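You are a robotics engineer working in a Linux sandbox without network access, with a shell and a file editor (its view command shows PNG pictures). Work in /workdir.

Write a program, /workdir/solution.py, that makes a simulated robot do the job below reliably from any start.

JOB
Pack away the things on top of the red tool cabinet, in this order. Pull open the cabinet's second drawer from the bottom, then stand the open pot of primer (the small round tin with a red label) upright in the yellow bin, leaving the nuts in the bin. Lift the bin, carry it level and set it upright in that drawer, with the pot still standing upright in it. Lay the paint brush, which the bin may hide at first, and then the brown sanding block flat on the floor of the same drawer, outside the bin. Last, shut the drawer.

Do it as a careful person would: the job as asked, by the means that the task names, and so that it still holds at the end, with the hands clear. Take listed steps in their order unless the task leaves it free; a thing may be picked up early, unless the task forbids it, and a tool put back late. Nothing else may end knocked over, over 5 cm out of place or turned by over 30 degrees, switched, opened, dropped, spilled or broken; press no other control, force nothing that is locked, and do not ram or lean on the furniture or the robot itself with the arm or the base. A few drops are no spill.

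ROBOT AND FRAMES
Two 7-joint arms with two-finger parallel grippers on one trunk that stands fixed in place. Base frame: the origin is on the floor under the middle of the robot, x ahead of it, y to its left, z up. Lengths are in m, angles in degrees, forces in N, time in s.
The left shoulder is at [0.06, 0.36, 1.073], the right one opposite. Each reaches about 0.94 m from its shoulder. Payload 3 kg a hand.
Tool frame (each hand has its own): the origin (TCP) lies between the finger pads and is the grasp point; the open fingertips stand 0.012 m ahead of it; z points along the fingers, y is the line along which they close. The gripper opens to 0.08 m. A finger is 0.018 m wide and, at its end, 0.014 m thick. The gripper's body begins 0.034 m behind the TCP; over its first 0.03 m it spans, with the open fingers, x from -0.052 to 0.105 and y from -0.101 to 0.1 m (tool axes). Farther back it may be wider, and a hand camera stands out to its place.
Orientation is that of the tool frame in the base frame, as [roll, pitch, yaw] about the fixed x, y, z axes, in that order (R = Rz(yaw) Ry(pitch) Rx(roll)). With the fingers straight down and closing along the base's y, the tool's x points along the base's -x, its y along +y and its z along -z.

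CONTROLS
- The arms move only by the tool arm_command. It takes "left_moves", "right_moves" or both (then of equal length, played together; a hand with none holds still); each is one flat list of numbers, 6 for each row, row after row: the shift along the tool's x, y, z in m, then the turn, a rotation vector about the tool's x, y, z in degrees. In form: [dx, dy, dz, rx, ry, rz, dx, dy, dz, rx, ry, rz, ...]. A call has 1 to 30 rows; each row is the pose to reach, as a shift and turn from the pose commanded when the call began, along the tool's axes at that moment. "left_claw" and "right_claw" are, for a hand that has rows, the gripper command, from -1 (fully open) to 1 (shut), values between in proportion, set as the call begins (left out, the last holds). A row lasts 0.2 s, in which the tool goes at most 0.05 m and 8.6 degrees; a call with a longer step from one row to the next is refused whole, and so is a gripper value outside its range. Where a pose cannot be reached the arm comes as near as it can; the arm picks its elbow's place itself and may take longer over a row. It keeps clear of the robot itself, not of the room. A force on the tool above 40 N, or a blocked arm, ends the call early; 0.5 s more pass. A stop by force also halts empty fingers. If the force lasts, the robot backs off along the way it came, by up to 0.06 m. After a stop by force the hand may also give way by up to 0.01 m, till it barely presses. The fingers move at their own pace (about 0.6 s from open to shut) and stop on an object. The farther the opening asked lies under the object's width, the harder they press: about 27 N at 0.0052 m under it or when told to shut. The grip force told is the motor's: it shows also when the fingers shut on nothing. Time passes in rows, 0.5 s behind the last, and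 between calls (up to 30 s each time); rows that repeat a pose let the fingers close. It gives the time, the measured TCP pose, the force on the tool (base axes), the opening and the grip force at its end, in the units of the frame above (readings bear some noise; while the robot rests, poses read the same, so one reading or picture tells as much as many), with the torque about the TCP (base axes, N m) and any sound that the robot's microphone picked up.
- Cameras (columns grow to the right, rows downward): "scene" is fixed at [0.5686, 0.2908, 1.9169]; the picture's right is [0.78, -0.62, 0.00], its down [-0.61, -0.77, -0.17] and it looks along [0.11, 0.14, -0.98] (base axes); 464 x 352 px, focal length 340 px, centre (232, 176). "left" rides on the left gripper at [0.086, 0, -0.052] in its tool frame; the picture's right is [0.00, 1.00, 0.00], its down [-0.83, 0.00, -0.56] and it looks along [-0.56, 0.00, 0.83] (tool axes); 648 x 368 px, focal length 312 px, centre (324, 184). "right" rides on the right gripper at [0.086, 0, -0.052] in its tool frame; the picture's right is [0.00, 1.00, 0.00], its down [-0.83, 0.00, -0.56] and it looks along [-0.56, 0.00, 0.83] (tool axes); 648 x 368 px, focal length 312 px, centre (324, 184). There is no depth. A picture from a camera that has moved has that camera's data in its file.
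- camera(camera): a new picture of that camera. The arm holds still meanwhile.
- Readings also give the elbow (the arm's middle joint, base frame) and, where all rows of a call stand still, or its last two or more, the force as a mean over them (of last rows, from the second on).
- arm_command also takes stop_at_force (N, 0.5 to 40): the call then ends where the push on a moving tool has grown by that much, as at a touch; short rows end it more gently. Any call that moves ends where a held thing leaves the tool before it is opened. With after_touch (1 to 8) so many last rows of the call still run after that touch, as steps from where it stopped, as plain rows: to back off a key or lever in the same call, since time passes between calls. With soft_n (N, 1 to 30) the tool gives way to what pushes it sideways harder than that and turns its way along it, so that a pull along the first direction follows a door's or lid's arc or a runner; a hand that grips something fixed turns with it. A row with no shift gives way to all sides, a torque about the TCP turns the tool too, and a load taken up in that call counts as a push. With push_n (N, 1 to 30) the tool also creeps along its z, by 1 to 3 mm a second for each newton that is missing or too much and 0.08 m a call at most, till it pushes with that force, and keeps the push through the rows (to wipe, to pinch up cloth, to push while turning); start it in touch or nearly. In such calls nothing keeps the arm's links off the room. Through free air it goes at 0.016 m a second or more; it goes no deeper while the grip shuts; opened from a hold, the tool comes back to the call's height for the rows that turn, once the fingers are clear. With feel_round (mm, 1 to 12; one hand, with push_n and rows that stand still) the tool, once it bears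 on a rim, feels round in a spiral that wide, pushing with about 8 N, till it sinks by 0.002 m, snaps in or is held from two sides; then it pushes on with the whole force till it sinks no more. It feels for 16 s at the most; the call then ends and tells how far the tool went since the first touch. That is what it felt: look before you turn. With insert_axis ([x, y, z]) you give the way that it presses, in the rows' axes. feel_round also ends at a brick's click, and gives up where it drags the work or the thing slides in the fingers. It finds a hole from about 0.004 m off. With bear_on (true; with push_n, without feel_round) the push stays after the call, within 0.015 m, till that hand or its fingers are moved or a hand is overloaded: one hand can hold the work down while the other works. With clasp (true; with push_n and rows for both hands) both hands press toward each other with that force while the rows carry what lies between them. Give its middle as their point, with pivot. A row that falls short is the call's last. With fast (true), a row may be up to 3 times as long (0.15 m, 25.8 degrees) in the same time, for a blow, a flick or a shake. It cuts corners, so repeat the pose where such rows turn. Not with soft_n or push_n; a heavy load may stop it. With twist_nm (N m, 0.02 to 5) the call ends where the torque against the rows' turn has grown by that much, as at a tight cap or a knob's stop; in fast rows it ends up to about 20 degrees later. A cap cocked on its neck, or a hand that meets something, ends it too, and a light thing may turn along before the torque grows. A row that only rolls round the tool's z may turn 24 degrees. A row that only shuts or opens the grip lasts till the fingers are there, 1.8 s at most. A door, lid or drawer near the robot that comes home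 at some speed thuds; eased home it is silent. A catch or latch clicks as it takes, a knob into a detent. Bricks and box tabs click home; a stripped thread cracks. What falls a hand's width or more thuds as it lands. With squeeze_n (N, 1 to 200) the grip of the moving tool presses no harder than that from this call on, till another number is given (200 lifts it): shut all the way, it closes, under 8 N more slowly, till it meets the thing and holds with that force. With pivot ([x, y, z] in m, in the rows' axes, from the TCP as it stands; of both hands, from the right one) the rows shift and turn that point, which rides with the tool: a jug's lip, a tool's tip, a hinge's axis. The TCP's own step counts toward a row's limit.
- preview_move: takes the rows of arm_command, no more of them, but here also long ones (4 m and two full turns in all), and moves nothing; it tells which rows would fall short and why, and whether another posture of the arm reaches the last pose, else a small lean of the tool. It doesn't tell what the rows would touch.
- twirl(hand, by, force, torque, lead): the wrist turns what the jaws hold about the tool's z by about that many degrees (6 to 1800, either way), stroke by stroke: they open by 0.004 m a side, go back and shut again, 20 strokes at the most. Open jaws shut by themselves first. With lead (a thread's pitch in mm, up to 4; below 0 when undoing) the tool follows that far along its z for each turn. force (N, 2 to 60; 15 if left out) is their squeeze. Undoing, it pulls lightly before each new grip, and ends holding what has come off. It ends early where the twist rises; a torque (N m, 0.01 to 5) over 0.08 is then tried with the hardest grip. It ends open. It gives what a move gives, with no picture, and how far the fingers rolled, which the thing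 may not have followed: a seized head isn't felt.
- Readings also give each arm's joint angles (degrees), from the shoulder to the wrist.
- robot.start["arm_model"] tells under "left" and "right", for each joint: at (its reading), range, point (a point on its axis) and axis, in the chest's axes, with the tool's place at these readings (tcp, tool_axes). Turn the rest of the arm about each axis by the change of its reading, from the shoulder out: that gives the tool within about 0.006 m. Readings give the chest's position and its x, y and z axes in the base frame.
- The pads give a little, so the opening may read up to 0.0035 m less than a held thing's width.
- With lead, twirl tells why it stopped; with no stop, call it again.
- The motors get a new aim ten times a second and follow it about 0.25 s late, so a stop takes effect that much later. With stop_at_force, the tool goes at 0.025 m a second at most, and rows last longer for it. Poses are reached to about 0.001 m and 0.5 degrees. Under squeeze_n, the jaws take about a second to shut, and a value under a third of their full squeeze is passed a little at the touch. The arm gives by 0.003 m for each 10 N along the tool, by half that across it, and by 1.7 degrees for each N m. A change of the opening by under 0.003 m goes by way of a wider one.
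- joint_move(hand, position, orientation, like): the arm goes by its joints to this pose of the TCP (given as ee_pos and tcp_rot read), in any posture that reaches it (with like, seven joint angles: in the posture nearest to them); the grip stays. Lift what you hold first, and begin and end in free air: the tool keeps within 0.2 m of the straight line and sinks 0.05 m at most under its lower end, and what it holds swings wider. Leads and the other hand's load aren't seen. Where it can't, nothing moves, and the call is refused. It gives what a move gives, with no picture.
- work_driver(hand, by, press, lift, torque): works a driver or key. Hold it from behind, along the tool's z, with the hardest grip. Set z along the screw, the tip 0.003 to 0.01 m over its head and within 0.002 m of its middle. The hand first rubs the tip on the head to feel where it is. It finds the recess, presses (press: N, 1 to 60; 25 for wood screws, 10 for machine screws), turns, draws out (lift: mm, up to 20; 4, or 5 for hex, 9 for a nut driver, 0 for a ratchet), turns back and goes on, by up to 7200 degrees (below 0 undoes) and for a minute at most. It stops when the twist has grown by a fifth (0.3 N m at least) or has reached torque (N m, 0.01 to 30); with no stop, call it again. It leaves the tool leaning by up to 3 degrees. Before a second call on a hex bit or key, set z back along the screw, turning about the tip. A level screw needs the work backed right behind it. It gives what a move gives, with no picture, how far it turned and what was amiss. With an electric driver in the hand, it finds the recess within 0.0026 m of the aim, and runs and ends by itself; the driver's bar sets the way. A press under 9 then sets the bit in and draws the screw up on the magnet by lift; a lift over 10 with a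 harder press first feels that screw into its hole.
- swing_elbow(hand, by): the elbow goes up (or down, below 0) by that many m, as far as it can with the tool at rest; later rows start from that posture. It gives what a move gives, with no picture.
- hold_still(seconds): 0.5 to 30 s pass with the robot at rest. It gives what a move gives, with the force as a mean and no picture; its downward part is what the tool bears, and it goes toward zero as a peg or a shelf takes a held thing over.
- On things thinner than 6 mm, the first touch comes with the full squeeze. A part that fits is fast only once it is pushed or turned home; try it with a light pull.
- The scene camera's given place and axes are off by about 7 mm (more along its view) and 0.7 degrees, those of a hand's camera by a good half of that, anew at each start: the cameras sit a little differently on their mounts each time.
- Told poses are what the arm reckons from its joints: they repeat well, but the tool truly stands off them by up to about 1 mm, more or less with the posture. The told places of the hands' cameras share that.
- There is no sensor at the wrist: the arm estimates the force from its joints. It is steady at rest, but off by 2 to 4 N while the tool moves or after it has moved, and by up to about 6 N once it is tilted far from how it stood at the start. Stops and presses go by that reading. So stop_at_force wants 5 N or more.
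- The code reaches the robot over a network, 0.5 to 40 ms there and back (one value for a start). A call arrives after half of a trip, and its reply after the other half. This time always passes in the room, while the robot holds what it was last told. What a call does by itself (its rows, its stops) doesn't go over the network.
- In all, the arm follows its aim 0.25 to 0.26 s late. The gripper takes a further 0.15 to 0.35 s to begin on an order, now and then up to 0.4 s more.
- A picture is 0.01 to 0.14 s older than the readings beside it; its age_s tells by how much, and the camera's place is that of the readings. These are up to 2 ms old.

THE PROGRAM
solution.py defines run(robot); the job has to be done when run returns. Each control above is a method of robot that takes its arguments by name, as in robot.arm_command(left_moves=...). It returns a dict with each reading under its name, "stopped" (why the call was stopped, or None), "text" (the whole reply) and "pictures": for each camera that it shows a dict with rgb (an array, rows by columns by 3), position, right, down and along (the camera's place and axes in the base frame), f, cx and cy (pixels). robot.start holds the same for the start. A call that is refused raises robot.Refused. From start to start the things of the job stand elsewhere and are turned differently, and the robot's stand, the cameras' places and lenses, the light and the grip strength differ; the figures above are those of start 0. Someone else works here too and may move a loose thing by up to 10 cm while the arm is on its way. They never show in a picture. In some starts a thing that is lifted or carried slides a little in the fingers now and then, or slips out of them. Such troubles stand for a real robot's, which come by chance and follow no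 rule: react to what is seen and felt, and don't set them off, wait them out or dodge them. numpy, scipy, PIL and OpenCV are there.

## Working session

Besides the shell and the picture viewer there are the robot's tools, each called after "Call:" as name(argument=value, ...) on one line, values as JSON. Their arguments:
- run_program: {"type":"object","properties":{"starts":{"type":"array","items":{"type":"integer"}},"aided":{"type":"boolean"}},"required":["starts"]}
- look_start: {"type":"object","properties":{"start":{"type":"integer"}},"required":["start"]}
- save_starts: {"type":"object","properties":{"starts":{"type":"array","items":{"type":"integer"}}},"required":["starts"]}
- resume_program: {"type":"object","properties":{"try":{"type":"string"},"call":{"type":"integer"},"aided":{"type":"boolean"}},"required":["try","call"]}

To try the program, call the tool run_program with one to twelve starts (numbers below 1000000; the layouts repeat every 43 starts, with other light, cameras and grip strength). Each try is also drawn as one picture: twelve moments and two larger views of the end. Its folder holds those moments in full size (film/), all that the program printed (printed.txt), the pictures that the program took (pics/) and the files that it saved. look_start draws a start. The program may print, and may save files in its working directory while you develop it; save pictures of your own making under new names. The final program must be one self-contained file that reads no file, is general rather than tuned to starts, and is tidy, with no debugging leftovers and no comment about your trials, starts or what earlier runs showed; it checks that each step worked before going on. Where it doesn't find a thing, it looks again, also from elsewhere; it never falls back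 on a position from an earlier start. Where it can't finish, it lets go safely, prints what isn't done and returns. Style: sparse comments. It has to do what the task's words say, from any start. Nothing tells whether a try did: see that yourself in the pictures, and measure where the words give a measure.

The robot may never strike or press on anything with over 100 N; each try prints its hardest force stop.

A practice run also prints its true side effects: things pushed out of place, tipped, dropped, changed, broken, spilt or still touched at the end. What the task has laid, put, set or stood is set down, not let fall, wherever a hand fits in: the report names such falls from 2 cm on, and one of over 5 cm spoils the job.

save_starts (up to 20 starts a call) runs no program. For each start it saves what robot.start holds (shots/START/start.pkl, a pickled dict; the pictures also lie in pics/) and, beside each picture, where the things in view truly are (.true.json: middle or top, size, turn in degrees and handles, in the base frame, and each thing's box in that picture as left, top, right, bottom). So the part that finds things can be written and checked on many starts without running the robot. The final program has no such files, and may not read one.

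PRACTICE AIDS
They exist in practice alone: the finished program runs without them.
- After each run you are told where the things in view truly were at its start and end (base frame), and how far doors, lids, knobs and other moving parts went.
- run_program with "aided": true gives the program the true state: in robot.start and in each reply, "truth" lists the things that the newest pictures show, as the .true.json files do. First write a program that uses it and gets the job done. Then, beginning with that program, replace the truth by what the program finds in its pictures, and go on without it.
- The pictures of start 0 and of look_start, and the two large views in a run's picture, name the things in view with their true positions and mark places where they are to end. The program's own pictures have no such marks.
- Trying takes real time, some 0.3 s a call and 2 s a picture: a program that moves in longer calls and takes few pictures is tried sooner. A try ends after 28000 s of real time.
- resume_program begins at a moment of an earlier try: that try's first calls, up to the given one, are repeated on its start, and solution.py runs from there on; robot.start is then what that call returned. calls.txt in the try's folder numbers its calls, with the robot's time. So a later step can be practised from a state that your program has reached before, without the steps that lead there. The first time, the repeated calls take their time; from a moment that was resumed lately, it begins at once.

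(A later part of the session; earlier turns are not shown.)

```bash
cd /workdir; grep -v '^  #' runs/017_start36/printed.txt | cut -c1-170; grep -n 'stopped\|heard\|claw=1' runs/017_start36/printed.txt | cut -c1-200 | sed 's/T\[.*\] w/w/'
```

```text
SURVEY out 0.000 true 0.000
  NOTE drawer pot [0.676, 0.001, 0.997] -18.0 tilt 0 in hand [ 0.34  -0.492  0.289] pot tilt 0
  NOTE drawergrip pot [0.676, 0.001, 0.997] -18.0 tilt 0 in hand [ 0.343 -0.492  0.249] pot tilt 0
SURVEY out 0.159 true 0.158
SURVEY out 0.365 true 0.370
PLAN pot left cost 0.70 grasp [0.025 0.043 0.067] tilt 10 place [0.152 0.    0.972] 45 (0.145, 0.02, 0.0, 0.0) 26 cpu 8
  NOTE gripped pot [0.676, 0.002, 0.998] -18.0 tilt 1 in hand [-0.006 -0.049  0.03 ] pot tilt 1
  NOTE lifted pot [0.675, 0.002, 1.014] -17.0 tilt 3 in hand [-0.006 -0.048  0.031] pot tilt 3
  NOTE over pot [0.711, 0.251, 1.141] -62.0 tilt 2 in hand [-0.006 -0.048  0.031] pot tilt 2
  NOTE low pot [0.709, 0.252, 1.037] -62.0 tilt 2 in hand [-0.005 -0.048  0.031] pot tilt 2
  NOTE down pot [0.709, 0.252, 1.01] -62.0 tilt 1 in hand [-0.006 -0.048  0.03 ] pot tilt 1
  NOTE left pot [0.709, 0.252, 1.009] -62.0 tilt 0 in hand [-0.006 -0.048  0.09 ] pot tilt 0
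SURVEY out 0.370 true 0.370
PLAN bin left cost 0.63 grasp [0.    0.07  0.105] tilt -0 place [-0.165 -0.19   0.366] 0 (0.035, 0.02, 0.0, 0.0) 43 cpu 8
  NOTE gripped bin [0.714, 0.25, 1.022] -180.0 tilt 0 in hand [ 0.    -0.072  0.044] pot tilt 0
  NOTE lifted bin [0.708, 0.25, 1.031] 180.0 tilt 7 in hand [ 0.    -0.072  0.045] pot tilt 7
  NOTE over bin [0.391, 0.064, 0.631] 90.0 tilt 9 in hand [ 0.001 -0.07   0.048] pot tilt 9
  NOTE low bin [0.392, 0.062, 0.448] 90.0 tilt 9 in hand [ 0.    -0.07   0.048] pot tilt 9
  NOTE down bin [0.393, 0.057, 0.43] 90.0 tilt 1 in hand [ 0.001 -0.073  0.041] pot tilt 1
  NOTE left bin [0.393, 0.056, 0.429] 90.0 tilt 0 in hand [-0.    -0.076  0.096] pot tilt 0
SURVEY out 0.370 true 0.370
  MOVED bin [-0.    -0.004  0.001] 0 tilt 0
PLAN brush left cost 2.26 grasp [0.035 0.    0.017] tilt 36 place [-0.225  0.09   0.366] 60 (0.035, 0.02, 0.0, 0.0) 49 cpu 14
  NOTE gripped brush [0.926, 0.192, 0.968] 128.0 tilt 0 in hand [0.023 0.    0.027] pot tilt 0
  NOTE lifted brush [0.926, 0.192, 0.988] 128.0 tilt 0 in hand [0.023 0.    0.027] pot tilt 0
  NOTE left brush [0.31, 0.355, 0.374] 71.0 tilt 179 in hand [-0.154  0.038  0.333] pot tilt 0
SURVEY out 0.370 true 0.370
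  MOVED brush [-0.616  0.163 -0.594] 57 tilt 179
PLAN sanding block left cost 0.83 grasp [0.    0.    0.017] tilt -0 place [-0.105  0.15   0.366] 180 (0.035, 0.02, 0.0, 0.0) 45 cpu 17
  NOTE gripped sanding block [0.828, 0.47, 0.975] 160.0 tilt 0 in hand [-0.    -0.     0.002] pot tilt 0
  NOTE lifted sanding block [0.828, 0.47, 0.995] 160.0 tilt 0 in hand [-0.     0.     0.003] pot tilt 0
  NOTE over sanding block [0.453, 0.4, 0.595] 180.0 tilt 0 in hand [-0.     0.001  0.002] pot tilt 0
  NOTE low sanding block [0.453, 0.4, 0.411] 180.0 tilt 0 in hand [ 0.    -0.     0.002] pot tilt 0
  NOTE down sanding block [0.454, 0.4, 0.381] -180.0 tilt 0 in hand [-0.001 -0.001  0.002] pot tilt 0
  NOTE left sanding block [0.454, 0.4, 0.381] -180.0 tilt 0 in hand [-0.001 -0.     0.062] pot tilt 0
SURVEY out 0.370 true 0.370
  NOTE drawer pot [0.395, 0.059, 0.415] -152.0 tilt 0 in hand [0.089 0.485 0.138] pot tilt 0
  NOTE drawergrip pot [0.395, 0.059, 0.415] -152.0 tilt 0 in hand [0.085 0.49  0.077] pot tilt 0
SURVEY out 0.231 true 0.231
  NOTE push pot [0.533, 0.059, 0.415] -152.0 tilt 0 in hand [-0.231 -0.091  0.158] pot tilt 0
SURVEY out 0.000 true -0.000
  MOVED pot [0.007 0.    0.   ] 0 tilt 0
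  MOVED bin [0.008 0.    0.   ] 0 tilt 0
  MOVED brush [0.006 0.    0.   ] 0 tilt 179
18:  #18 23.6 l arm_c moves=4 claw=1.0 p[0.557, 0.45, 0.543] F[-4.2, -0.4, -3.6] w0.0262 29.1 q[-31, 80, 2, 105, 122, 83, -94] 
33:  #33 46.5 l arm_c moves=4 claw=1.0 p[0.243, 0.36, 1.199] F[0.1, -0.7, -0.3] w0.0 22.6 q[0, -70, 0, 150, 0, 100, 0] 
70:  #70 106.4 l arm_c moves=4 claw=1.0 p[0.633, 0.026, 1.028] F[-0.4, -1.1, 1.8] w0.0028 28.7 q[1, 25, 31, 95, -3, 62, 91] 
79:  #79 119.2 l arm_c moves=9 stop_at_force=8.15 p[0.696, 0.298, 1.04] F[0.5, -1.2, -1.6] w0.0028 29.0 q[-20, 26, 30, 90, -8, 77, 26] stopped in row 9 (left hand): the force on 
97:  #97 145.5 l arm_c moves=4 claw=1.0 p[0.641, 0.25, 1.065] F[-0.3, -0.4, 1.0] w0.003 29.2 q[24, 8, -14, 110, 2, 62, 100] 
107:  #107 165.2 l arm_c moves=9 stop_at_force=12.56 p[0.393, 0.129, 0.474] F[1.2, 1.0, 0.4] w0.0034 28.9 q[38, 75, -3, 118, -5, -12, 42] stopped in row 9 (left hand): the force o
130:  #129 198.1 l arm_c moves=4 claw=1.0 p[0.905, 0.22, 0.977] F[-0.8, 0.6, 0.7] w0.0504 29.3 q[12, 55, -12, 57, 46, 50, 111] 
140:  #139 216.7 l arm_c moves=16 p[0.361, 0.371, 0.684] F[-0.3, 0.1, 0.5] w0.0 20.3 q[-30, 35, 16, 148, 39, 28, 10] stopped in row 12 (left hand): the held thing left the tool; 
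159:  #157 241.2 l arm_c moves=4 claw=1.0 p[0.828, 0.47, 0.977] F[-0.1, -0.1, 0.6] w0.0616 29.1 q[-17, 52, 17, 55, -14, 75, -23] 
171:  #169 263.6 l arm_c moves=9 stop_at_force=5.45 p[0.453, 0.401, 0.383] F[0.0, 0.8, 2.2] w0.0616 28.4 q[-6, 91, -1, 102, -3, -13, -3] stopped in row 8 (left hand): the force on
198:  #196 296.1 l arm_c moves=4 claw=1.0 p[0.309, 0.548, 0.494] F[1.0, 8.3, -0.3] w0.0098 28.9 q[-52, 72, 4, 113, -144, 7, -87] 
216:  #214 321.5 l arm_c moves=4 claw=1.0 p[0.243, 0.36, 1.2] F[2.1, 1.7, 0.7] w0.0 22.6 q[0, -70, 0, 150, 0, 100, 0] 
227:  #225 339.9 l arm_c moves=8 stop_at_force=18 p[0.541, 0.15, 0.546] F[-1.0, 1.2, -0.3] w0.0 22.6 q[37, 67, -8, 108, -148, 39, -176] stopped in row 8 (left hand): the force o
```

View /workdir/runs/017_start36/film.png

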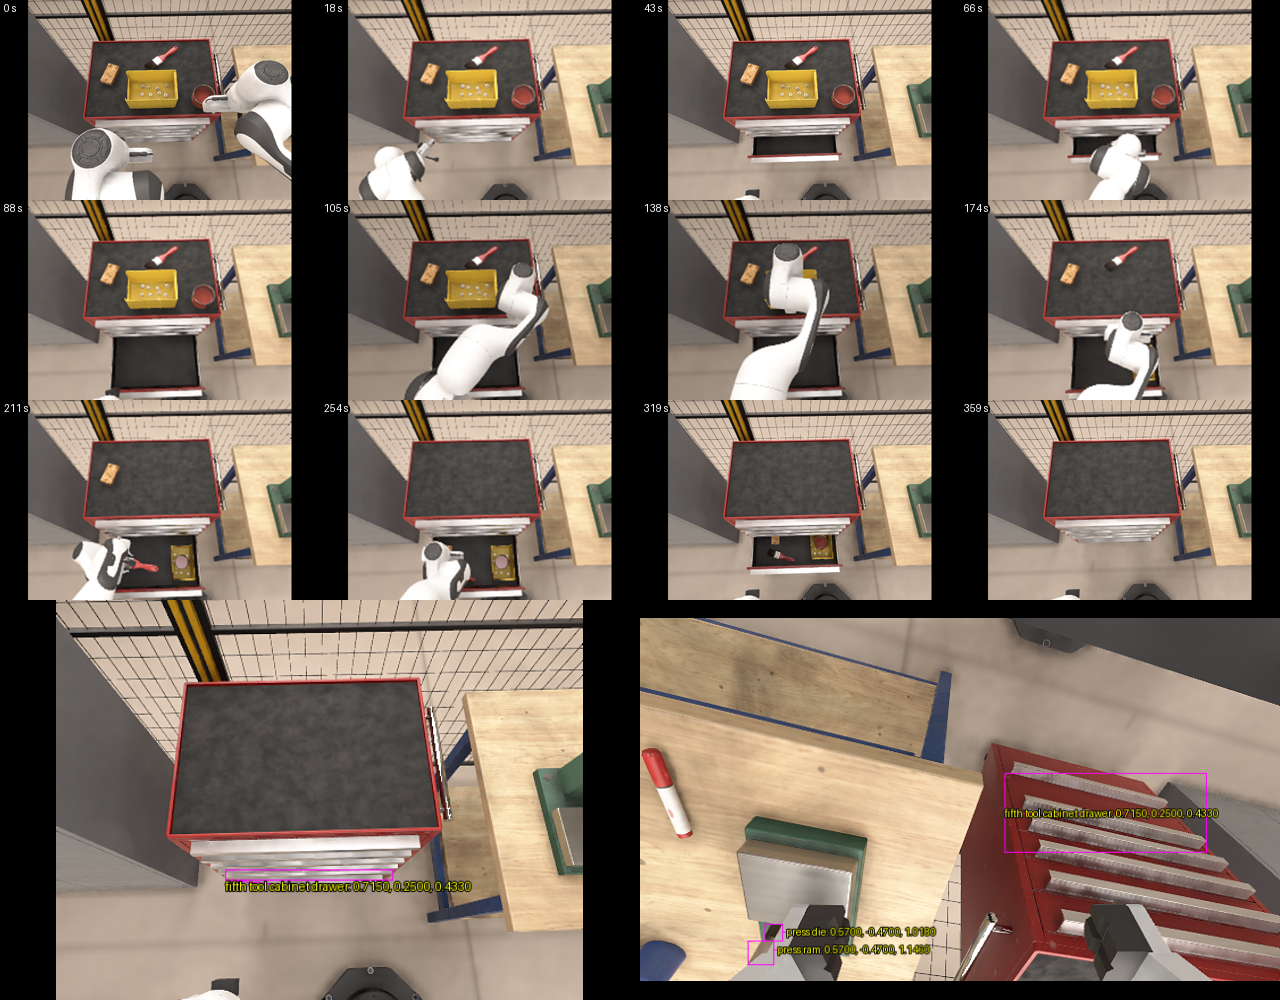

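```bash
cd /workdir; ls; ls dev; wc -l dev/*.py; ls runs | tail -30
```

```text
dev
pics
runs
shots
solution.py
start0
aided.py
base0.py
dbg.py
e1.py
e2.py
e3.py
e4.py
e5.py
expbase.py
fake.py
m0.png
m1.png
m2.png
mk.sh
mont.py
ov.py
p0_head.py
p1_kin.py
p2_plan.py
p3_arm.py
p4_things.py
p6_job.py
p7_run.py
pk.py
reach.py
rect.py
summ.py
t1.py
t2.py
t3.py
t4.py
t5.py
util.py
v.png
why.py
   43 dev/aided.py
   47 dev/base0.py
   11 dev/dbg.py
   13 dev/e1.py
   12 dev/e2.py
   32 dev/e3.py
   20 dev/e4.py
   22 dev/e5.py
   54 dev/expbase.py
   99 dev/fake.py
   10 dev/mont.py
   19 dev/ov.py
  105 dev/p0_head.py
  127 dev/p1_kin.py
  181 dev/p2_plan.py
  104 dev/p3_arm.py
  109 dev/p4_things.py
  288 dev/p6_job.py
  249 dev/p7_run.py
    9 dev/pk.py
   15 dev/reach.py
   18 dev/rect.py
   23 dev/summ.py
   24 dev/t1.py
   18 dev/t2.py
   17 dev/t3.py
   22 dev/t4.py
   17 dev/t5.py
   31 dev/util.py
    9 dev/why.py
 1748 total
002_start1
005_start4
006_start4
007_start4
008_start4
009_start4
010_start36
011_start36
012_start17
013_start17
014_start6
015_start0
016_start36
017_start36
```

```bash
cd /workdir/dev; cat p0_head.py p1_kin.py p2_plan.py
```

```text
"""Packs the things on the red tool cabinet into its second drawer from the bottom."""
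import itertools
from collections import Counter, namedtuple

import cv2
import numpy as np
from scipy.optimize import least_squares, minimize
from scipy.spatial.transform import Rotation

UP = np.array([0.0, 0.0, 1.0])
SIDES = ("left", "right")


# ---------------------------------------------------------------- geometry

def unit(v):
    v = np.asarray(v, float)
    return v / np.linalg.norm(v, axis=-1, keepdims=True)


def pose(p=(0, 0, 0), R=None):
    T = np.eye(4)
    T[:3, 3] = p
    if R is not None:
        T[:3, :3] = R
    return T


def shift(x=0.0, y=0.0, z=0.0):
    return pose((x, y, z))


def turn(axis, degrees):
    i, j = {"x": (1, 2), "y": (2, 0), "z": (0, 1)}[axis]
    c, s = np.cos(np.radians(degrees)), np.sin(np.radians(degrees))
    T = np.eye(4)
    T[i, i], T[i, j], T[j, i], T[j, j] = c, -s, s, c
    return T


def flat(x, y, z, yaw):
    return shift(x, y, z) @ turn("z", yaw)


def inv(T):
    return pose(-T[:3, :3].T @ T[:3, 3], T[:3, :3].T)


def apply(T, points):
    return np.asarray(points, float) @ T[:3, :3].T + T[:3, 3]


def yaw_of(T):
    return np.degrees(np.arctan2(T[1, 0], T[0, 0]))


def wrap(degrees):
    return (degrees + 180.0) % 360.0 - 180.0


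def gap(A, B):
    """Distance and angle between two poses."""
    cos = (np.trace(A[:3, :3].T @ B[:3, :3]) - 1) / 2
    return np.linalg.norm(A[:3, 3] - B[:3, 3]), np.degrees(np.arccos(np.clip(cos, -1, 1)))


def between(A, B, step=0.03, angle=6.0):
    """Poses on the straight way from A (left out) to B."""
    d, a = gap(A, B)
    n = int(max(1, np.ceil(d / step), np.ceil(a / angle)))
    w = Rotation.from_matrix(A[:3, :3].T @ B[:3, :3]).as_rotvec()
    return [pose(A[:3, 3] + (B[:3, 3] - A[:3, 3]) * k / n,
                 A[:3, :3] @ Rotation.from_rotvec(w * k / n).as_matrix()) for k in range(1, n + 1)]


def through(poses, step=0.03, angle=6.0):
    return [poses[0]] + [T for A, B in zip(poses, poses[1:]) for T in between(A, B, step, angle)]


def level_way(keys, step=0.03, angle=7.0):
    """Upright poses through keys (x, y, z, yaw); a turn may exceed half a circle."""
    poses = [flat(*keys[0])]
    for a, b in zip(np.array(keys), np.array(keys[1:])):
        n = int(np.ceil(max(np.linalg.norm(b[:3] - a[:3]) / step, abs(b[3] - a[3]) / angle) - 1e-6))
        poses += [flat(*key) for key in np.linspace(a, b, n + 1)[1:]]
    return poses


def balls(radius, *corners, counts):
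    """A grid of balls (x, y, z, r) between two corners."""
    axes = [np.linspace(a, b, n) for a, b, n in zip(*corners, counts)]
    return np.array([(*p, radius) for p in itertools.product(*axes)])


def moved(T, body):
    return np.column_stack([apply(T, body[:, :3]), body[:, 3]])


def pointing(x, y, z, yaw, tilt):
    """Fingers down, closing across `yaw`; a positive tilt raises the hand camera."""
    return flat(x, y, z, yaw) @ turn("y", 180 + tilt)


DOWN = turn("y", 180)


# ---------------------------------------------------------------- the arms

LINKS = [(0, 0, 0), (0, 0, -1), (0, .316, 1), (.0825, 0, 1), (-.0825, .384, -1), (0, 0, 1), (.088, 0, 1)]
SIGN = np.array([1, 1, 1, -1, 1, -1, 1])
ZERO = np.array([0, 0, 0, 0, 0, 180, 45])
TOOL = shift(z=0.207) @ turn("z", 135)
MIRROR = np.diag([1.0, -1.0, 1.0, 1.0])
LINK_BALLS = [
    [(0, -.075, 0, .062), (0, -.03, 0, .064), (0, 0, -.11, .065), (0, 0, -.17, .065)],
    [(0, 0, .03, .064), (0, 0, .075, .062), (0, -.06, .025, .06), (0, -.12, 0, .06), (0, -.175, 0, .06)],
    [(0, 0, -.09, .062), (.03, .02, -.05, .06), (.082, .06, 0, .058), (.082, .025, 0, .058)],
    [(0, 0, .025, .058), (0, 0, .06, .058), (-.082, .1, 0, .06), (-.045, .055, .015, .06)],
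    [(0, 0, -.22, .06), (0, .04, -.18, .052), (0, .075, -.135, .036), (0, .085, -.095, .036),
     (0, .09, -.055, .04), (0, .082, 0, .052), (0, .035, 0, .052)],
    [(0, 0, -.005, .054), (.045, .02, 0, .052), (.088, .038, 0, .052), (.088, -.012, 0, .05)],
    [(0, 0, .075, .047), (.035, .035, .082, .028), (.052, .052, .085, .022)]]
HAND_BALLS = np.vstack([
    balls(.022, (0, -.08, -.056), (0, .08, -.056), counts=(1, 9, 1)),
    balls(.032, (0, -.072, -.086), (0, .072, -.086), counts=(1, 5, 1)),
    balls(.013, (-.042, -.009, -.055), (-.042, .009, -.072), counts=(1, 2, 2)),
    [(.094, 0, -.065, .021), (.066, 0, -.075, .012), (.045, 0, -.084, .012)]])
HAND_EDGES = np.vstack([
    balls(.006, (-.014, -.095, -.04), (.014, .095, -.04), counts=(2, 15, 1)),
    balls(.004, (-.048, -.014, -.048), (-.048, .014, -.048), counts=(1, 4, 1)),
    balls(.005, (.085, -.014, -.053), (.1, .014, -.058), counts=(2, 3, 1))])


def finger_balls(opening):
    y = opening / 2
    return np.array([(0, s * (y + dy), z, r) for s in (-1, 1)
                     for dy, z, r in ((.007, .003, .009), (.009, -.01, .011), (.014, -.026, .013))])


class Kinematics:
    """One arm, for batches of joint angles in degrees. The left arm mirrors the right one."""

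    def __init__(self, side, start):
        model = start["arm_model"][side]
        self.flip = MIRROR if side == "left" else np.eye(4)
        self.shoulder = np.add(start["chest position"], model["point"][0])
        self.low, self.high = np.transpose(model["range"])

    def frames(self, q):
        angles = np.radians(np.atleast_2d(q) * SIGN + ZERO)
        c, s = np.cos(angles)[..., None], np.sin(angles)[..., None]
        F = np.zeros((len(angles), 8, 4, 4))
        F[:, :, 3, 3] = 1
        x, y, z = self.flip[:3, :3]
        p = self.shoulder
        for i, (a, d, twist) in enumerate(LINKS):
            if twist:
                y, z = twist * z, -twist * y
            p = p + a * x + d * z
            x, y = c[:, i] * x + s[:, i] * y, c[:, i] * y - s[:, i] * x
            F[:, i, :3, 0], F[:, i, :3, 1], F[:, i, :3, 2], F[:, i, :3, 3] = x, y, z, p
        F[:, 7] = F[:, 6] @ TOOL @ self.flip
        return F

    def tool(self, q):
        return self.frames(q)[0, 7]

    def postures(self, T, count=48):
        """All postures that reach T, for a spread of angles of the last joint."""
        T = self.flip @ shift(*-self.shoulder) @ T @ self.flip @ inv(TOOL)
        q7 = np.radians(np.linspace(self.low[6] + 3, self.high[6] - 3, count) + ZERO[6])
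        q7, branch = np.tile(q7, 2), np.repeat([1, -1], count)
        c, s = np.cos(q7)[:, None], np.sin(q7)[:, None]
        x6, z6 = c * T[:3, 0] - s * T[:3, 1], s * T[:3, 0] + c * T[:3, 1]
        y6 = -T[:3, 2]
        w = .088 * x6 - T[:3, 3]
        upper, fore = np.hypot(.316, .0825), np.hypot(.384, .0825)
        with np.errstate(invalid="ignore", divide="ignore"):
            inner = np.arccos((upper ** 2 + fore ** 2 - (w * w).sum(1)) / (2 * upper * fore))
            q4 = inner - np.pi - np.arctan2(.0825, .316) - np.arctan2(.0825, .384)
            across = .0825 - .0825 * np.cos(q4) - .316 * np.sin(q4)
            along = .0825 * np.sin(q4) - .316 * np.cos(q4) - .384
            wx, wy = (w * x6).sum(1), w @ y6
            q6 = np.arctan2(wx, wy) + branch * np.arccos(along / np.hypot(wx, wy))
            q6 = (q6 + np.pi / 3) % (2 * np.pi) - np.pi / 3
            c, s = np.cos(q6)[:, None], np.sin(q6)[:, None]
            x5, z5, y5 = c * x6 - s * y6, s * x6 + c * y6, -z6
            q5 = -np.arctan2((w * y5).sum(1) / across, (w * x5).sum(1) / across)
        c, s = np.cos(q5)[:, None], np.sin(q5)[:, None]
        x4, z4 = c * x5 - s * y5, -s * x5 - c * y5
        c, s = np.cos(q4)[:, None], np.sin(q4)[:, None]
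        x3, z3, y3 = c * x4 - s * z5, s * x4 + c * z5, -z4
        found = []
        for k in (1, -1):
            q1 = np.arctan2(k * z3[:, 1], k * z3[:, 0])
            q3 = np.arctan2(k * y3[:, 2], -k * x3[:, 2])
            found.append(np.column_stack([q1, k * np.arccos(np.clip(z3[:, 2], -1, 1)), q3, q4, q5, q6, q7]))
        q = (np.degrees(np.vstack(found)) - ZERO) * SIGN
        return q[self.slack(q) > 2]

    def slack(self, q):
        return np.minimum(q - self.low, self.high - q).min(-1)

    def jacobian(self, F):
        axes = F[:, :7, :3, 2] * (SIGN * self.flip[1, 1])[:, None]
        J = np.concatenate([np.cross(axes, F[:, 7:, :3, 3] - F[:, :7, :3, 3]), 0.3 * axes], 2)
        return J.transpose(0, 2, 1)

    def settle(self, q, T, rounds=4):
        """Newton steps from the postures q to the pose T: the new postures, and which of them arrived."""
        for k in range(rounds + 1):
            F = self.frames(q)
            spin = np.cross(F[:, 7, :3, :3], T[:3, :3], axis=-2).sum(-1) / 2
            error = np.hstack([T[:3, 3] - F[:, 7, :3, 3], 0.3 * spin])
            if k == rounds:
                return q, np.linalg.norm(error, axis=1) < 4e-4
            J = self.jacobian(F)
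            Jt = J.transpose(0, 2, 1)
            dq = np.degrees(Jt @ np.linalg.solve(J @ Jt + 2e-5 * np.eye(6), error[..., None]))[..., 0]
            q = q + dq / np.maximum(1, np.abs(dq).max(1, keepdims=True) / 20)

    def self_motion(self, q):
        return np.linalg.svd(self.jacobian(self.frames(q)))[2][:, -1]

    def body(self, q, extra):
        """Centres of the balls of the arm's links and of the balls `extra` that ride with the tool."""
        F = self.frames(q)
        parts = [np.array(b) for b in LINK_BALLS] + [extra]
        centres = [(F[:, i, :3, :3] @ b[:, :3].T + F[:, i, :3, 3:]) for i, b in enumerate(parts)]
        link = np.concatenate([np.full(len(b), i) for i, b in enumerate(parts)])
        return np.concatenate(centres, 2).transpose(0, 2, 1), np.concatenate([b[:, 3] for b in parts]), link


# ---------------------------------------------------------------- planning round obstacles

def block(T, low, high, radius=0.0):
    """An upright box between two corners of the frame T, its plan grown by a radius."""
    low, high = np.array(low, float), np.array(high, float)
    return (*apply(T, (low + high) / 2), T[0, 0], T[1, 0], *(high - low) / 2, radius)


def distance(points, box):
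    x, y, z, c, s, hx, hy, hz, radius = box
    dx, dy = points[..., 0] - x, points[..., 1] - y
    a, b = np.abs(c * dx + s * dy) - hx, np.abs(c * dy - s * dx) - hy
    plan = np.hypot(np.maximum(a, 0), np.maximum(b, 0)) + np.minimum(np.maximum(a, b), 0) - radius
    height = np.abs(points[..., 2] - z) - hz
    return np.hypot(np.maximum(plan, 0), np.maximum(height, 0)) + np.minimum(np.maximum(plan, height), 0)


def clearance(poses, body, boxes):
    """For each pose of a body of balls, its least gap to the boxes, up to 0.05."""
    poses = np.reshape(poses, (-1, 4, 4))
    centres = body[:, :3] @ poses[:, :3, :3].transpose(0, 2, 1) + poses[:, None, :3, 3]
    middle = centres.mean(1)
    spread = (np.linalg.norm(body[:, :3] - body[:, :3].mean(0), axis=1) + body[:, 3]).max()
    gaps = np.full(len(poses), .05)
    for box in boxes:
        near = distance(middle, box) < spread + gaps
        if near.any():
            gaps[near] = np.minimum(gaps[near], (distance(centres[near], box) - body[:, 3]).min(1))
    return gaps


def strain(spare, ample=0.06):
    return (1 - np.clip(spare / ample, 0, 1)) ** 2


STAND = [block(pose(), (-.25, -.5, .695), (.168, .5, .742)),
         block(pose(), (0, 0, 0), (0, 0, .7), .08),
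         block(pose(), (0, 0, 0), (0, 0, .08), .22),
         block(pose(), (-.2, 0, .7), (-.06, 0, 2.0), .055),
         block(pose(), (-.03, .36, .7), (.06, .36, .87), .085),
         block(pose(), (-.03, -.36, .7), (.06, -.36, .87), .085)]


class Space:
    """Where one arm, with the given balls riding on its tool, is free to go."""

    def __init__(self, kin, boxes, other_arm, riding):
        self.kin, self.boxes, self.other_arm, self.riding = kin, boxes, other_arm, riding
        self.rng = np.random.default_rng(0)

    def room(self, q):
        """Spare distance of each posture; below zero it is not allowed."""
        q = np.atleast_2d(q)
        if not len(q):
            return np.zeros(0)
        centres, radii, link = self.kin.body(q, self.riding)
        radii = radii + np.where(link < 6, .012, np.where(link == 6, .005, 0))
        spare = np.minimum(0.08, (self.kin.slack(q) - 3) / 200)
        spare = np.minimum(spare, (q[:, 3] - 31) / 200)
        middle = (centres.max(0) + centres.min(0)) / 2
        spread = np.linalg.norm(centres - middle, axis=2).max(0) + radii + 0.08
        for box, first in [(b, 0) for b in self.boxes] + [(b, 2) for b in STAND]:
            near = (distance(middle, box) < spread) & (link >= first)
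            if near.any():
                spare = np.minimum(spare, (distance(centres[:, near], box) - radii[near]).min(1))
        apart = np.linalg.norm(middle[:, None] - self.other_arm[:, :3], axis=2) - self.other_arm[:, 3]
        i, j = np.nonzero(apart < spread[:, None] + .025)
        if len(i):
            d = np.linalg.norm(centres[:, i] - self.other_arm[j, :3], axis=2)
            spare = np.minimum(spare, (d - radii[i] - self.other_arm[j, 3] - .025).min(1))
        forearm = (link == 4) & (np.cumsum(link == 4) <= 3)
        for a, b, extra in ((link <= 1, link >= 5, 0.0), (forearm, link == 7, -.01)):
            A, B = centres[:, a], centres[:, b]
            d2 = (A * A).sum(2)[:, :, None] + (B * B).sum(2)[:, None] - 2 * A @ B.transpose(0, 2, 1)
            d = np.sqrt(np.maximum(d2, 0)) - radii[a][:, None] - radii[b] - extra
            spare = np.minimum(spare, d.min((1, 2)))
        return spare

    def postures(self, T, count=72):
        q = self.kin.postures(T, count)
        return q[self.room(q) > 0]

    def best_room(self, *poses):
        """The room of the best posture at the tightest of some tool poses."""
        options = [self.kin.postures(T, 30) for T in poses]
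        return min(self.room(q).max() for q in options) if all(map(len, options)) else -1.0

    def follow(self, starts, path, free=(), width=16):
        """Beam search for postures along a path of tool poses: the best cost and trail, or None.

        The elbow may be steered at the indices in `free`; elsewhere it moves as little as it can."""
        q = np.atleast_2d(starts)
        cost, trails = np.zeros(len(q)), q[:, None]
        for i, T in enumerate(path[1:], 1):
            if not len(q):
                break
            drift = self.kin.self_motion(q)
            steps = (0, -7, 7) if i in free else (0,)
            parent = np.tile(np.arange(len(q)), len(steps))
            new, arrived = self.kin.settle(np.vstack([q + s * drift for s in steps]), T)
            change = np.linalg.norm(new - q[parent], axis=1)
            keep = arrived & (change < 32)
            new, parent, change = new[keep], parent[keep], change[keep]
            spare = self.room(new)
            total = cost[parent] + (strain(spare) + 2 * strain(spare, .012) + (change / 25) ** 2) / len(path)
            order = np.argsort(total)
            order = order[spare[order] > 0]
            cell = 9.0
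            while True:
                distinct = np.sort(np.unique(np.floor(new[order] / cell), axis=0, return_index=True)[1])
                if len(distinct) <= width or cell > 100:
                    break
                cell *= 1.4
            order = order[distinct][:width]
            q, cost = new[order], total[order]
            trails = np.concatenate([trails[parent[order]], q[:, None]], 1)
        return (cost[0], trails[0]) if len(q) else None

    def line(self, a, b):
        sweep = np.radians(np.abs(b - a)) @ [.8, .8, .55, .55, .28, .28, .16]
        return np.linspace(a, b, int(sweep / 0.025) + 2)

    def route(self, start, goals, effort=500):
        """A free way in joint space to one of the goals, as a list of postures, or None."""
        goals = np.atleast_2d(goals)
        goals = goals[np.argsort(np.linalg.norm(goals - start, axis=1))]
        ends = np.vstack([start, goals])
        allowance = np.minimum(self.room(ends) - .003, .012)

        def free(a, b):
            q = self.line(a, b)
            need = (allowance + np.linalg.norm(q[:, None] - ends, axis=2) / 1500).min(1)
            good = self.room(q) >= np.minimum(need, .012)
            return q, len(q) if good.all() else int(np.argmin(good))

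        def joined(a, b):
            q, n = free(a, b)
            return n == len(q)

        def grow(tree, target):
            nodes, parents = tree
            i = int(np.argmin(np.linalg.norm(np.array(nodes) - target, axis=1)))
            q, n = free(nodes[i], target)
            if n < len(q) and n < 5:
                return False, False
            nodes.append(q[-1] if n == len(q) else q[n - 3])
            parents.append(i)
            return True, n == len(q)

        def trail(tree):
            i, out = len(tree[0]) - 1, []
            while i >= 0:
                out.append(tree[0][i])
                i = tree[1][i]
            return out

        for goal in goals[:3]:
            if joined(start, goal):
                return [start, goal]
        trees = ([start], [-1]), (list(goals), [-1] * len(goals))
        for k in range(effort):
            a, b = trees[k % 2], trees[1 - k % 2]
            centre = a[0][self.rng.integers(len(a[0]))]
            target = np.clip(centre + self.rng.normal(0, 28, 7), self.kin.low + 8, self.kin.high - 8)
            if grow(a, target)[0] and grow(b, a[0][-1])[1]:
                way = trail(trees[0])[::-1] + trail(trees[1])[1:]
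                break
        else:
            return None
        for _ in range(60):
            if len(way) < 3:
                break
            i, j = np.sort(self.rng.choice(len(way) - 1, 2, replace=False))
            a = way[i] + (way[i + 1] - way[i]) * self.rng.choice([0, self.rng.random()])
            b = way[j + 1] + (way[j] - way[j + 1]) * self.rng.choice([0, self.rng.random()])
            if joined(a, b):
                way = way[:i + 1] + [a, b] + way[j + 1:]
                way = way[:1] + [q for p, q in zip(way, way[1:]) if np.abs(p - q).max() > 1e-6]
        return way
```

```bash
cd /workdir/dev; cat p3_arm.py p4_things.py
```

```text
# ---------------------------------------------------------------- driving the robot

class Trouble(Exception):
    """A step did not work out."""


class Arm:
    """One arm of the real robot. `readings` is shared and always holds the newest reply."""

    def __init__(self, robot, side, readings):
        self.robot, self.side, self.readings = robot, side, readings
        self.kin = Kinematics(side, robot.start)
        self.parked = None

    def read(self, name):
        return np.array(self.readings[f"{self.side}_{name}"], float)

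    @property
    def q(self):
        return self.read("joint angles")

    @property
    def T(self):
        return pose(self.read("ee_pos"), Rotation.from_euler("xyz", self.read("tcp_rot"), degrees=True).as_matrix())

    @property
    def opening(self):
        return float(self.read("grip_width"))

    def riding(self):
        return np.vstack([HAND_BALLS, finger_balls(self.opening)])

    def body(self, q=None):
        centres, radii, _ = self.kin.body(self.q if q is None else q, self.riding())
        return np.column_stack([centres[0], radii])

    def call(self, control, **arguments):
        reply = getattr(self.robot, control)(**arguments)
        self.readings.update(reply)
        DBG(self, control, arguments, reply)
        return reply["stopped"]

    def rows(self, poses, **options):
        """Plays tool poses as rows; tells why it stopped early, if it did."""
        for i in range(0, len(poses), 30):
            back, rows = inv(self.T), []
            for T in poses[i:i + 30]:
                D = back @ T
                rows += [*D[:3, 3], *Rotation.from_matrix(D[:3, :3]).as_rotvec(degrees=True)]
            stopped = self.call("arm_command", **{self.side + "_moves": [float(v) for v in rows]}, **options)
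            if stopped:
                return stopped
        return None

    def slide(self, T, step=0.02, angle=4.0, **options):
        return self.rows(between(self.T, T, step, angle), **options)

    def grip(self, opening, **options):
        claw = float(np.clip(1 - opening / 0.04, -1, 1))
        self.call("arm_command", **{self.side + "_moves": [0.0] * 24, self.side + "_claw": claw}, **options)

    def step(self, q, depth=0):
        T = self.kin.tool(q)
        try:
            return self.call("joint_move", hand=self.side, position=T[:3, 3].tolist(), like=q.tolist(),
                             orientation=Rotation.from_matrix(T[:3, :3]).as_euler("xyz", degrees=True).tolist())
        except self.robot.Refused as refusal:
            DBG(self, "refused", q, refusal)
            if depth == 2:
                raise Trouble(f"the {self.side} arm refused a move: {refusal}")
            return self.step((self.q + q) / 2, depth + 1) or self.step(q, depth + 1)

    def travel(self, way):
        """Runs along a way in joint space, in pieces short enough for the robot to keep to it."""
        for a, b in zip(way, way[1:]):
            tips = self.kin.frames(np.linspace(a, b, 9))[:, 7, :3, 3]
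            length = np.linalg.norm(np.diff(tips, axis=0), axis=1).sum()
            n = int(np.ceil(max(length / 0.16, np.abs(b - a).max() / 40, 1e-3)))
            for q in np.linspace(a, b, n + 1)[1:]:
                stopped = self.step(q)
                if stopped:
                    raise Trouble(f"the {self.side} arm was stopped: {stopped}")


    def carry(self, space, path, trail):
        """Runs a path in smooth rows, and steers the elbow back to the trail where it would stray."""
        i = 0
        while i < len(path):
            q, j = self.q[None], i
            while j < min(len(path), i + 10):
                q, arrived = self.kin.settle(q, path[j])
                spare, planned = space.room([q[0], trail[j]])
                if not arrived[0] or np.abs(q - trail[j]).max() > 14 or spare < min(planned - .005, .015):
                    break
                j += 1
            if j > i:
                stopped = self.rows(through([self.T] + path[i:j], .02, 5)[1:])
            else:
                stopped, j = self.step(self.kin.settle(trail[j][None], path[j])[0][0]), j + 1
            if stopped:
                return stopped
            i = j
        return None


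# ---------------------------------------------------------------- the cabinet and the things
# The cabinet's frame lies on the floor under the middle of the handles: x into the cabinet, y to the left.

MAT, RIM, HANDLE, DRAWER_FLOOR = 0.96, 0.97, 0.545, 0.366
DRAWER_FRONT, WALL, WALL_TOP = 0.044, 0.294, 0.502


def furniture(C, out):
    """Boxes round the cabinet with its drawer `out`. The first two are those that things stand on."""
    D = C @ shift(x=-out)
    return [block(C, (.028, -.342, .05), (.49, .342, MAT)),
            block(D, (.03, -.3, .33), (.45, .3, DRAWER_FLOOR)),
            block(C, (.028, -.342, .9), (.042, .342, RIM)), block(C, (.477, -.342, .9), (.49, .342, RIM)),
            block(C, (.028, -.342, .9), (.49, -.328, RIM)), block(C, (.028, .328, .9), (.49, .342, RIM)),
            block(C, (-.005, -.29, .625), (.03, .29, .936)), block(C, (-.005, -.29, .05), (.03, .29, .33)),
            block(D, (-.005, -.29, .533), (.03, .29, .558)), block(D, (.028, -.315, .34), (.046, .315, .561)),
            block(D, (.03, -.3, .34), (.45, -.289, .507)), block(D, (.03, .289, .34), (.45, .3, .507)),
            block(C, (.08, -.41, .86), (.44, -.34, .95)),
            block(C, (-.225, -2, 0), (.52, -.5, .9)), block(C, (-.12, -1.2, .8), (.45, -.64, 1.6)),
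            block(C, (.02, .54, 0), (.6, 1.5, 2.2)), block(C, (.62, -2, 0), (.8, 2, 2.5))]


Grasp = namedtuple("Grasp", "T opening width price")


def tip_depth(tilt):
    """How far the fingertips reach below the grasp point."""
    return .012 * np.cos(np.radians(tilt)) + .009 * abs(np.sin(np.radians(tilt)))


def headroom(tilt):
    """How far the gripper's body stays above the grasp point."""
    c, s = np.cos(np.radians(tilt)), np.sin(np.radians(tilt))
    return min(.034 * c - .02 * abs(s), .044 * c - .052 * s)


class Thing:
    """A loose thing. Its frame lies under its middle, x along its length."""
    name, half, height, weight, sag = "", (0, 0), 0.0, 0.0, 0.0
    press_points = ()

    def __init__(self):
        self.pose = None

    def boxes(self, grow=0.0):
        x, y = self.half
        return [block(self.pose, (-x, -y, 0), (x, y, self.height), grow)]

    def balls(self):
        x, y = self.half
        counts = np.ceil(np.array([2 * x, 2 * y, self.height]) / .03).astype(int) + 1
        return balls(.007, (.006 - x, .006 - y, .007), (x - .006, y - .006, self.height - .007), counts=counts)


class Pot(Thing):
    name, half, height, weight = "pot", (.052, .052), .074, 3.5

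    def boxes(self, grow=0.0):
        return [block(self.pose, (0, 0, 0), (0, 0, self.height), .052 + grow)]

    def balls(self):
        angles = np.radians(range(0, 360, 24))
        return np.array([(.04 * np.cos(a), .04 * np.sin(a), z, .012) for a in angles for z in (.012, .037, .062)])

    def grasps(self):
        return [Grasp(turn("z", yaw) @ pointing(0, side * .0495, self.height - .007, 0, tilt), .034, .003,
                      abs(tilt - 8) / 80)
                for yaw in range(0, 360, 15) for side in (-1, 1) for tilt in (0, 10, 20, 30, 38, 45)
                if headroom(tilt) > .002 - .008 * (tilt > 30)]


class Bin(Thing):
    """Its low end points along x."""
    name, half, height, weight, sag = "bin", (.1175, .075), .125, 8.4, 4.5

    def boxes(self, grow=0.0):
        if grow:
            return super().boxes(grow)
        return [block(self.pose, (-.1175, -.075, 0), (.1175, -.068, .125)),
                block(self.pose, (-.1175, .068, 0), (.1175, .075, .125)),
                block(self.pose, (-.1175, -.075, 0), (-.1, .075, .125)),
                block(self.pose, (.108, -.075, 0), (.1175, .075, .067))]

    def grasps(self):
        return [Grasp(pointing(0, side * .0695, self.height - min(.02, headroom(tilt) - .005), yaw, tilt), .03, .003,
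                      abs(tilt) / 40)
                for side in (-1, 1) for yaw in (0, 180) for tilt in (-10, 0, 10, 20, 28)]


class Brush(Thing):
    """Its bristles point along x."""
    name, half, height, weight = "brush", (.11, .026), .017, 0.5
    press_points = ((.035, 0, .016), (-.07, 0, .017))

    def grasps(self):
        return [Grasp(pointing(x, 0, .002 + tip_depth(tilt), yaw, tilt), opening, width, price + abs(tilt) / 80)
                for x, opening, width, price in ((.035, .08, .05, 0), (-.075, .065, .03, .25))
                for yaw in (0, 180) for tilt in (-12, 0, 12, 24, 36)]


class Block(Thing):
    name, half, height, weight = "sanding block", (.055, .031), .03, 0.5
    press_points = ((0, 0, .03),)

    def grasps(self):
        return [Grasp(pointing(0, 0, tip + tip_depth(tilt), yaw, tilt), .08, .061, 20 * tip + abs(tilt) / 80)
                for tip in (.005, .014) for yaw in (0, 180) for tilt in (-12, 0, 12, 24, 36)]
```

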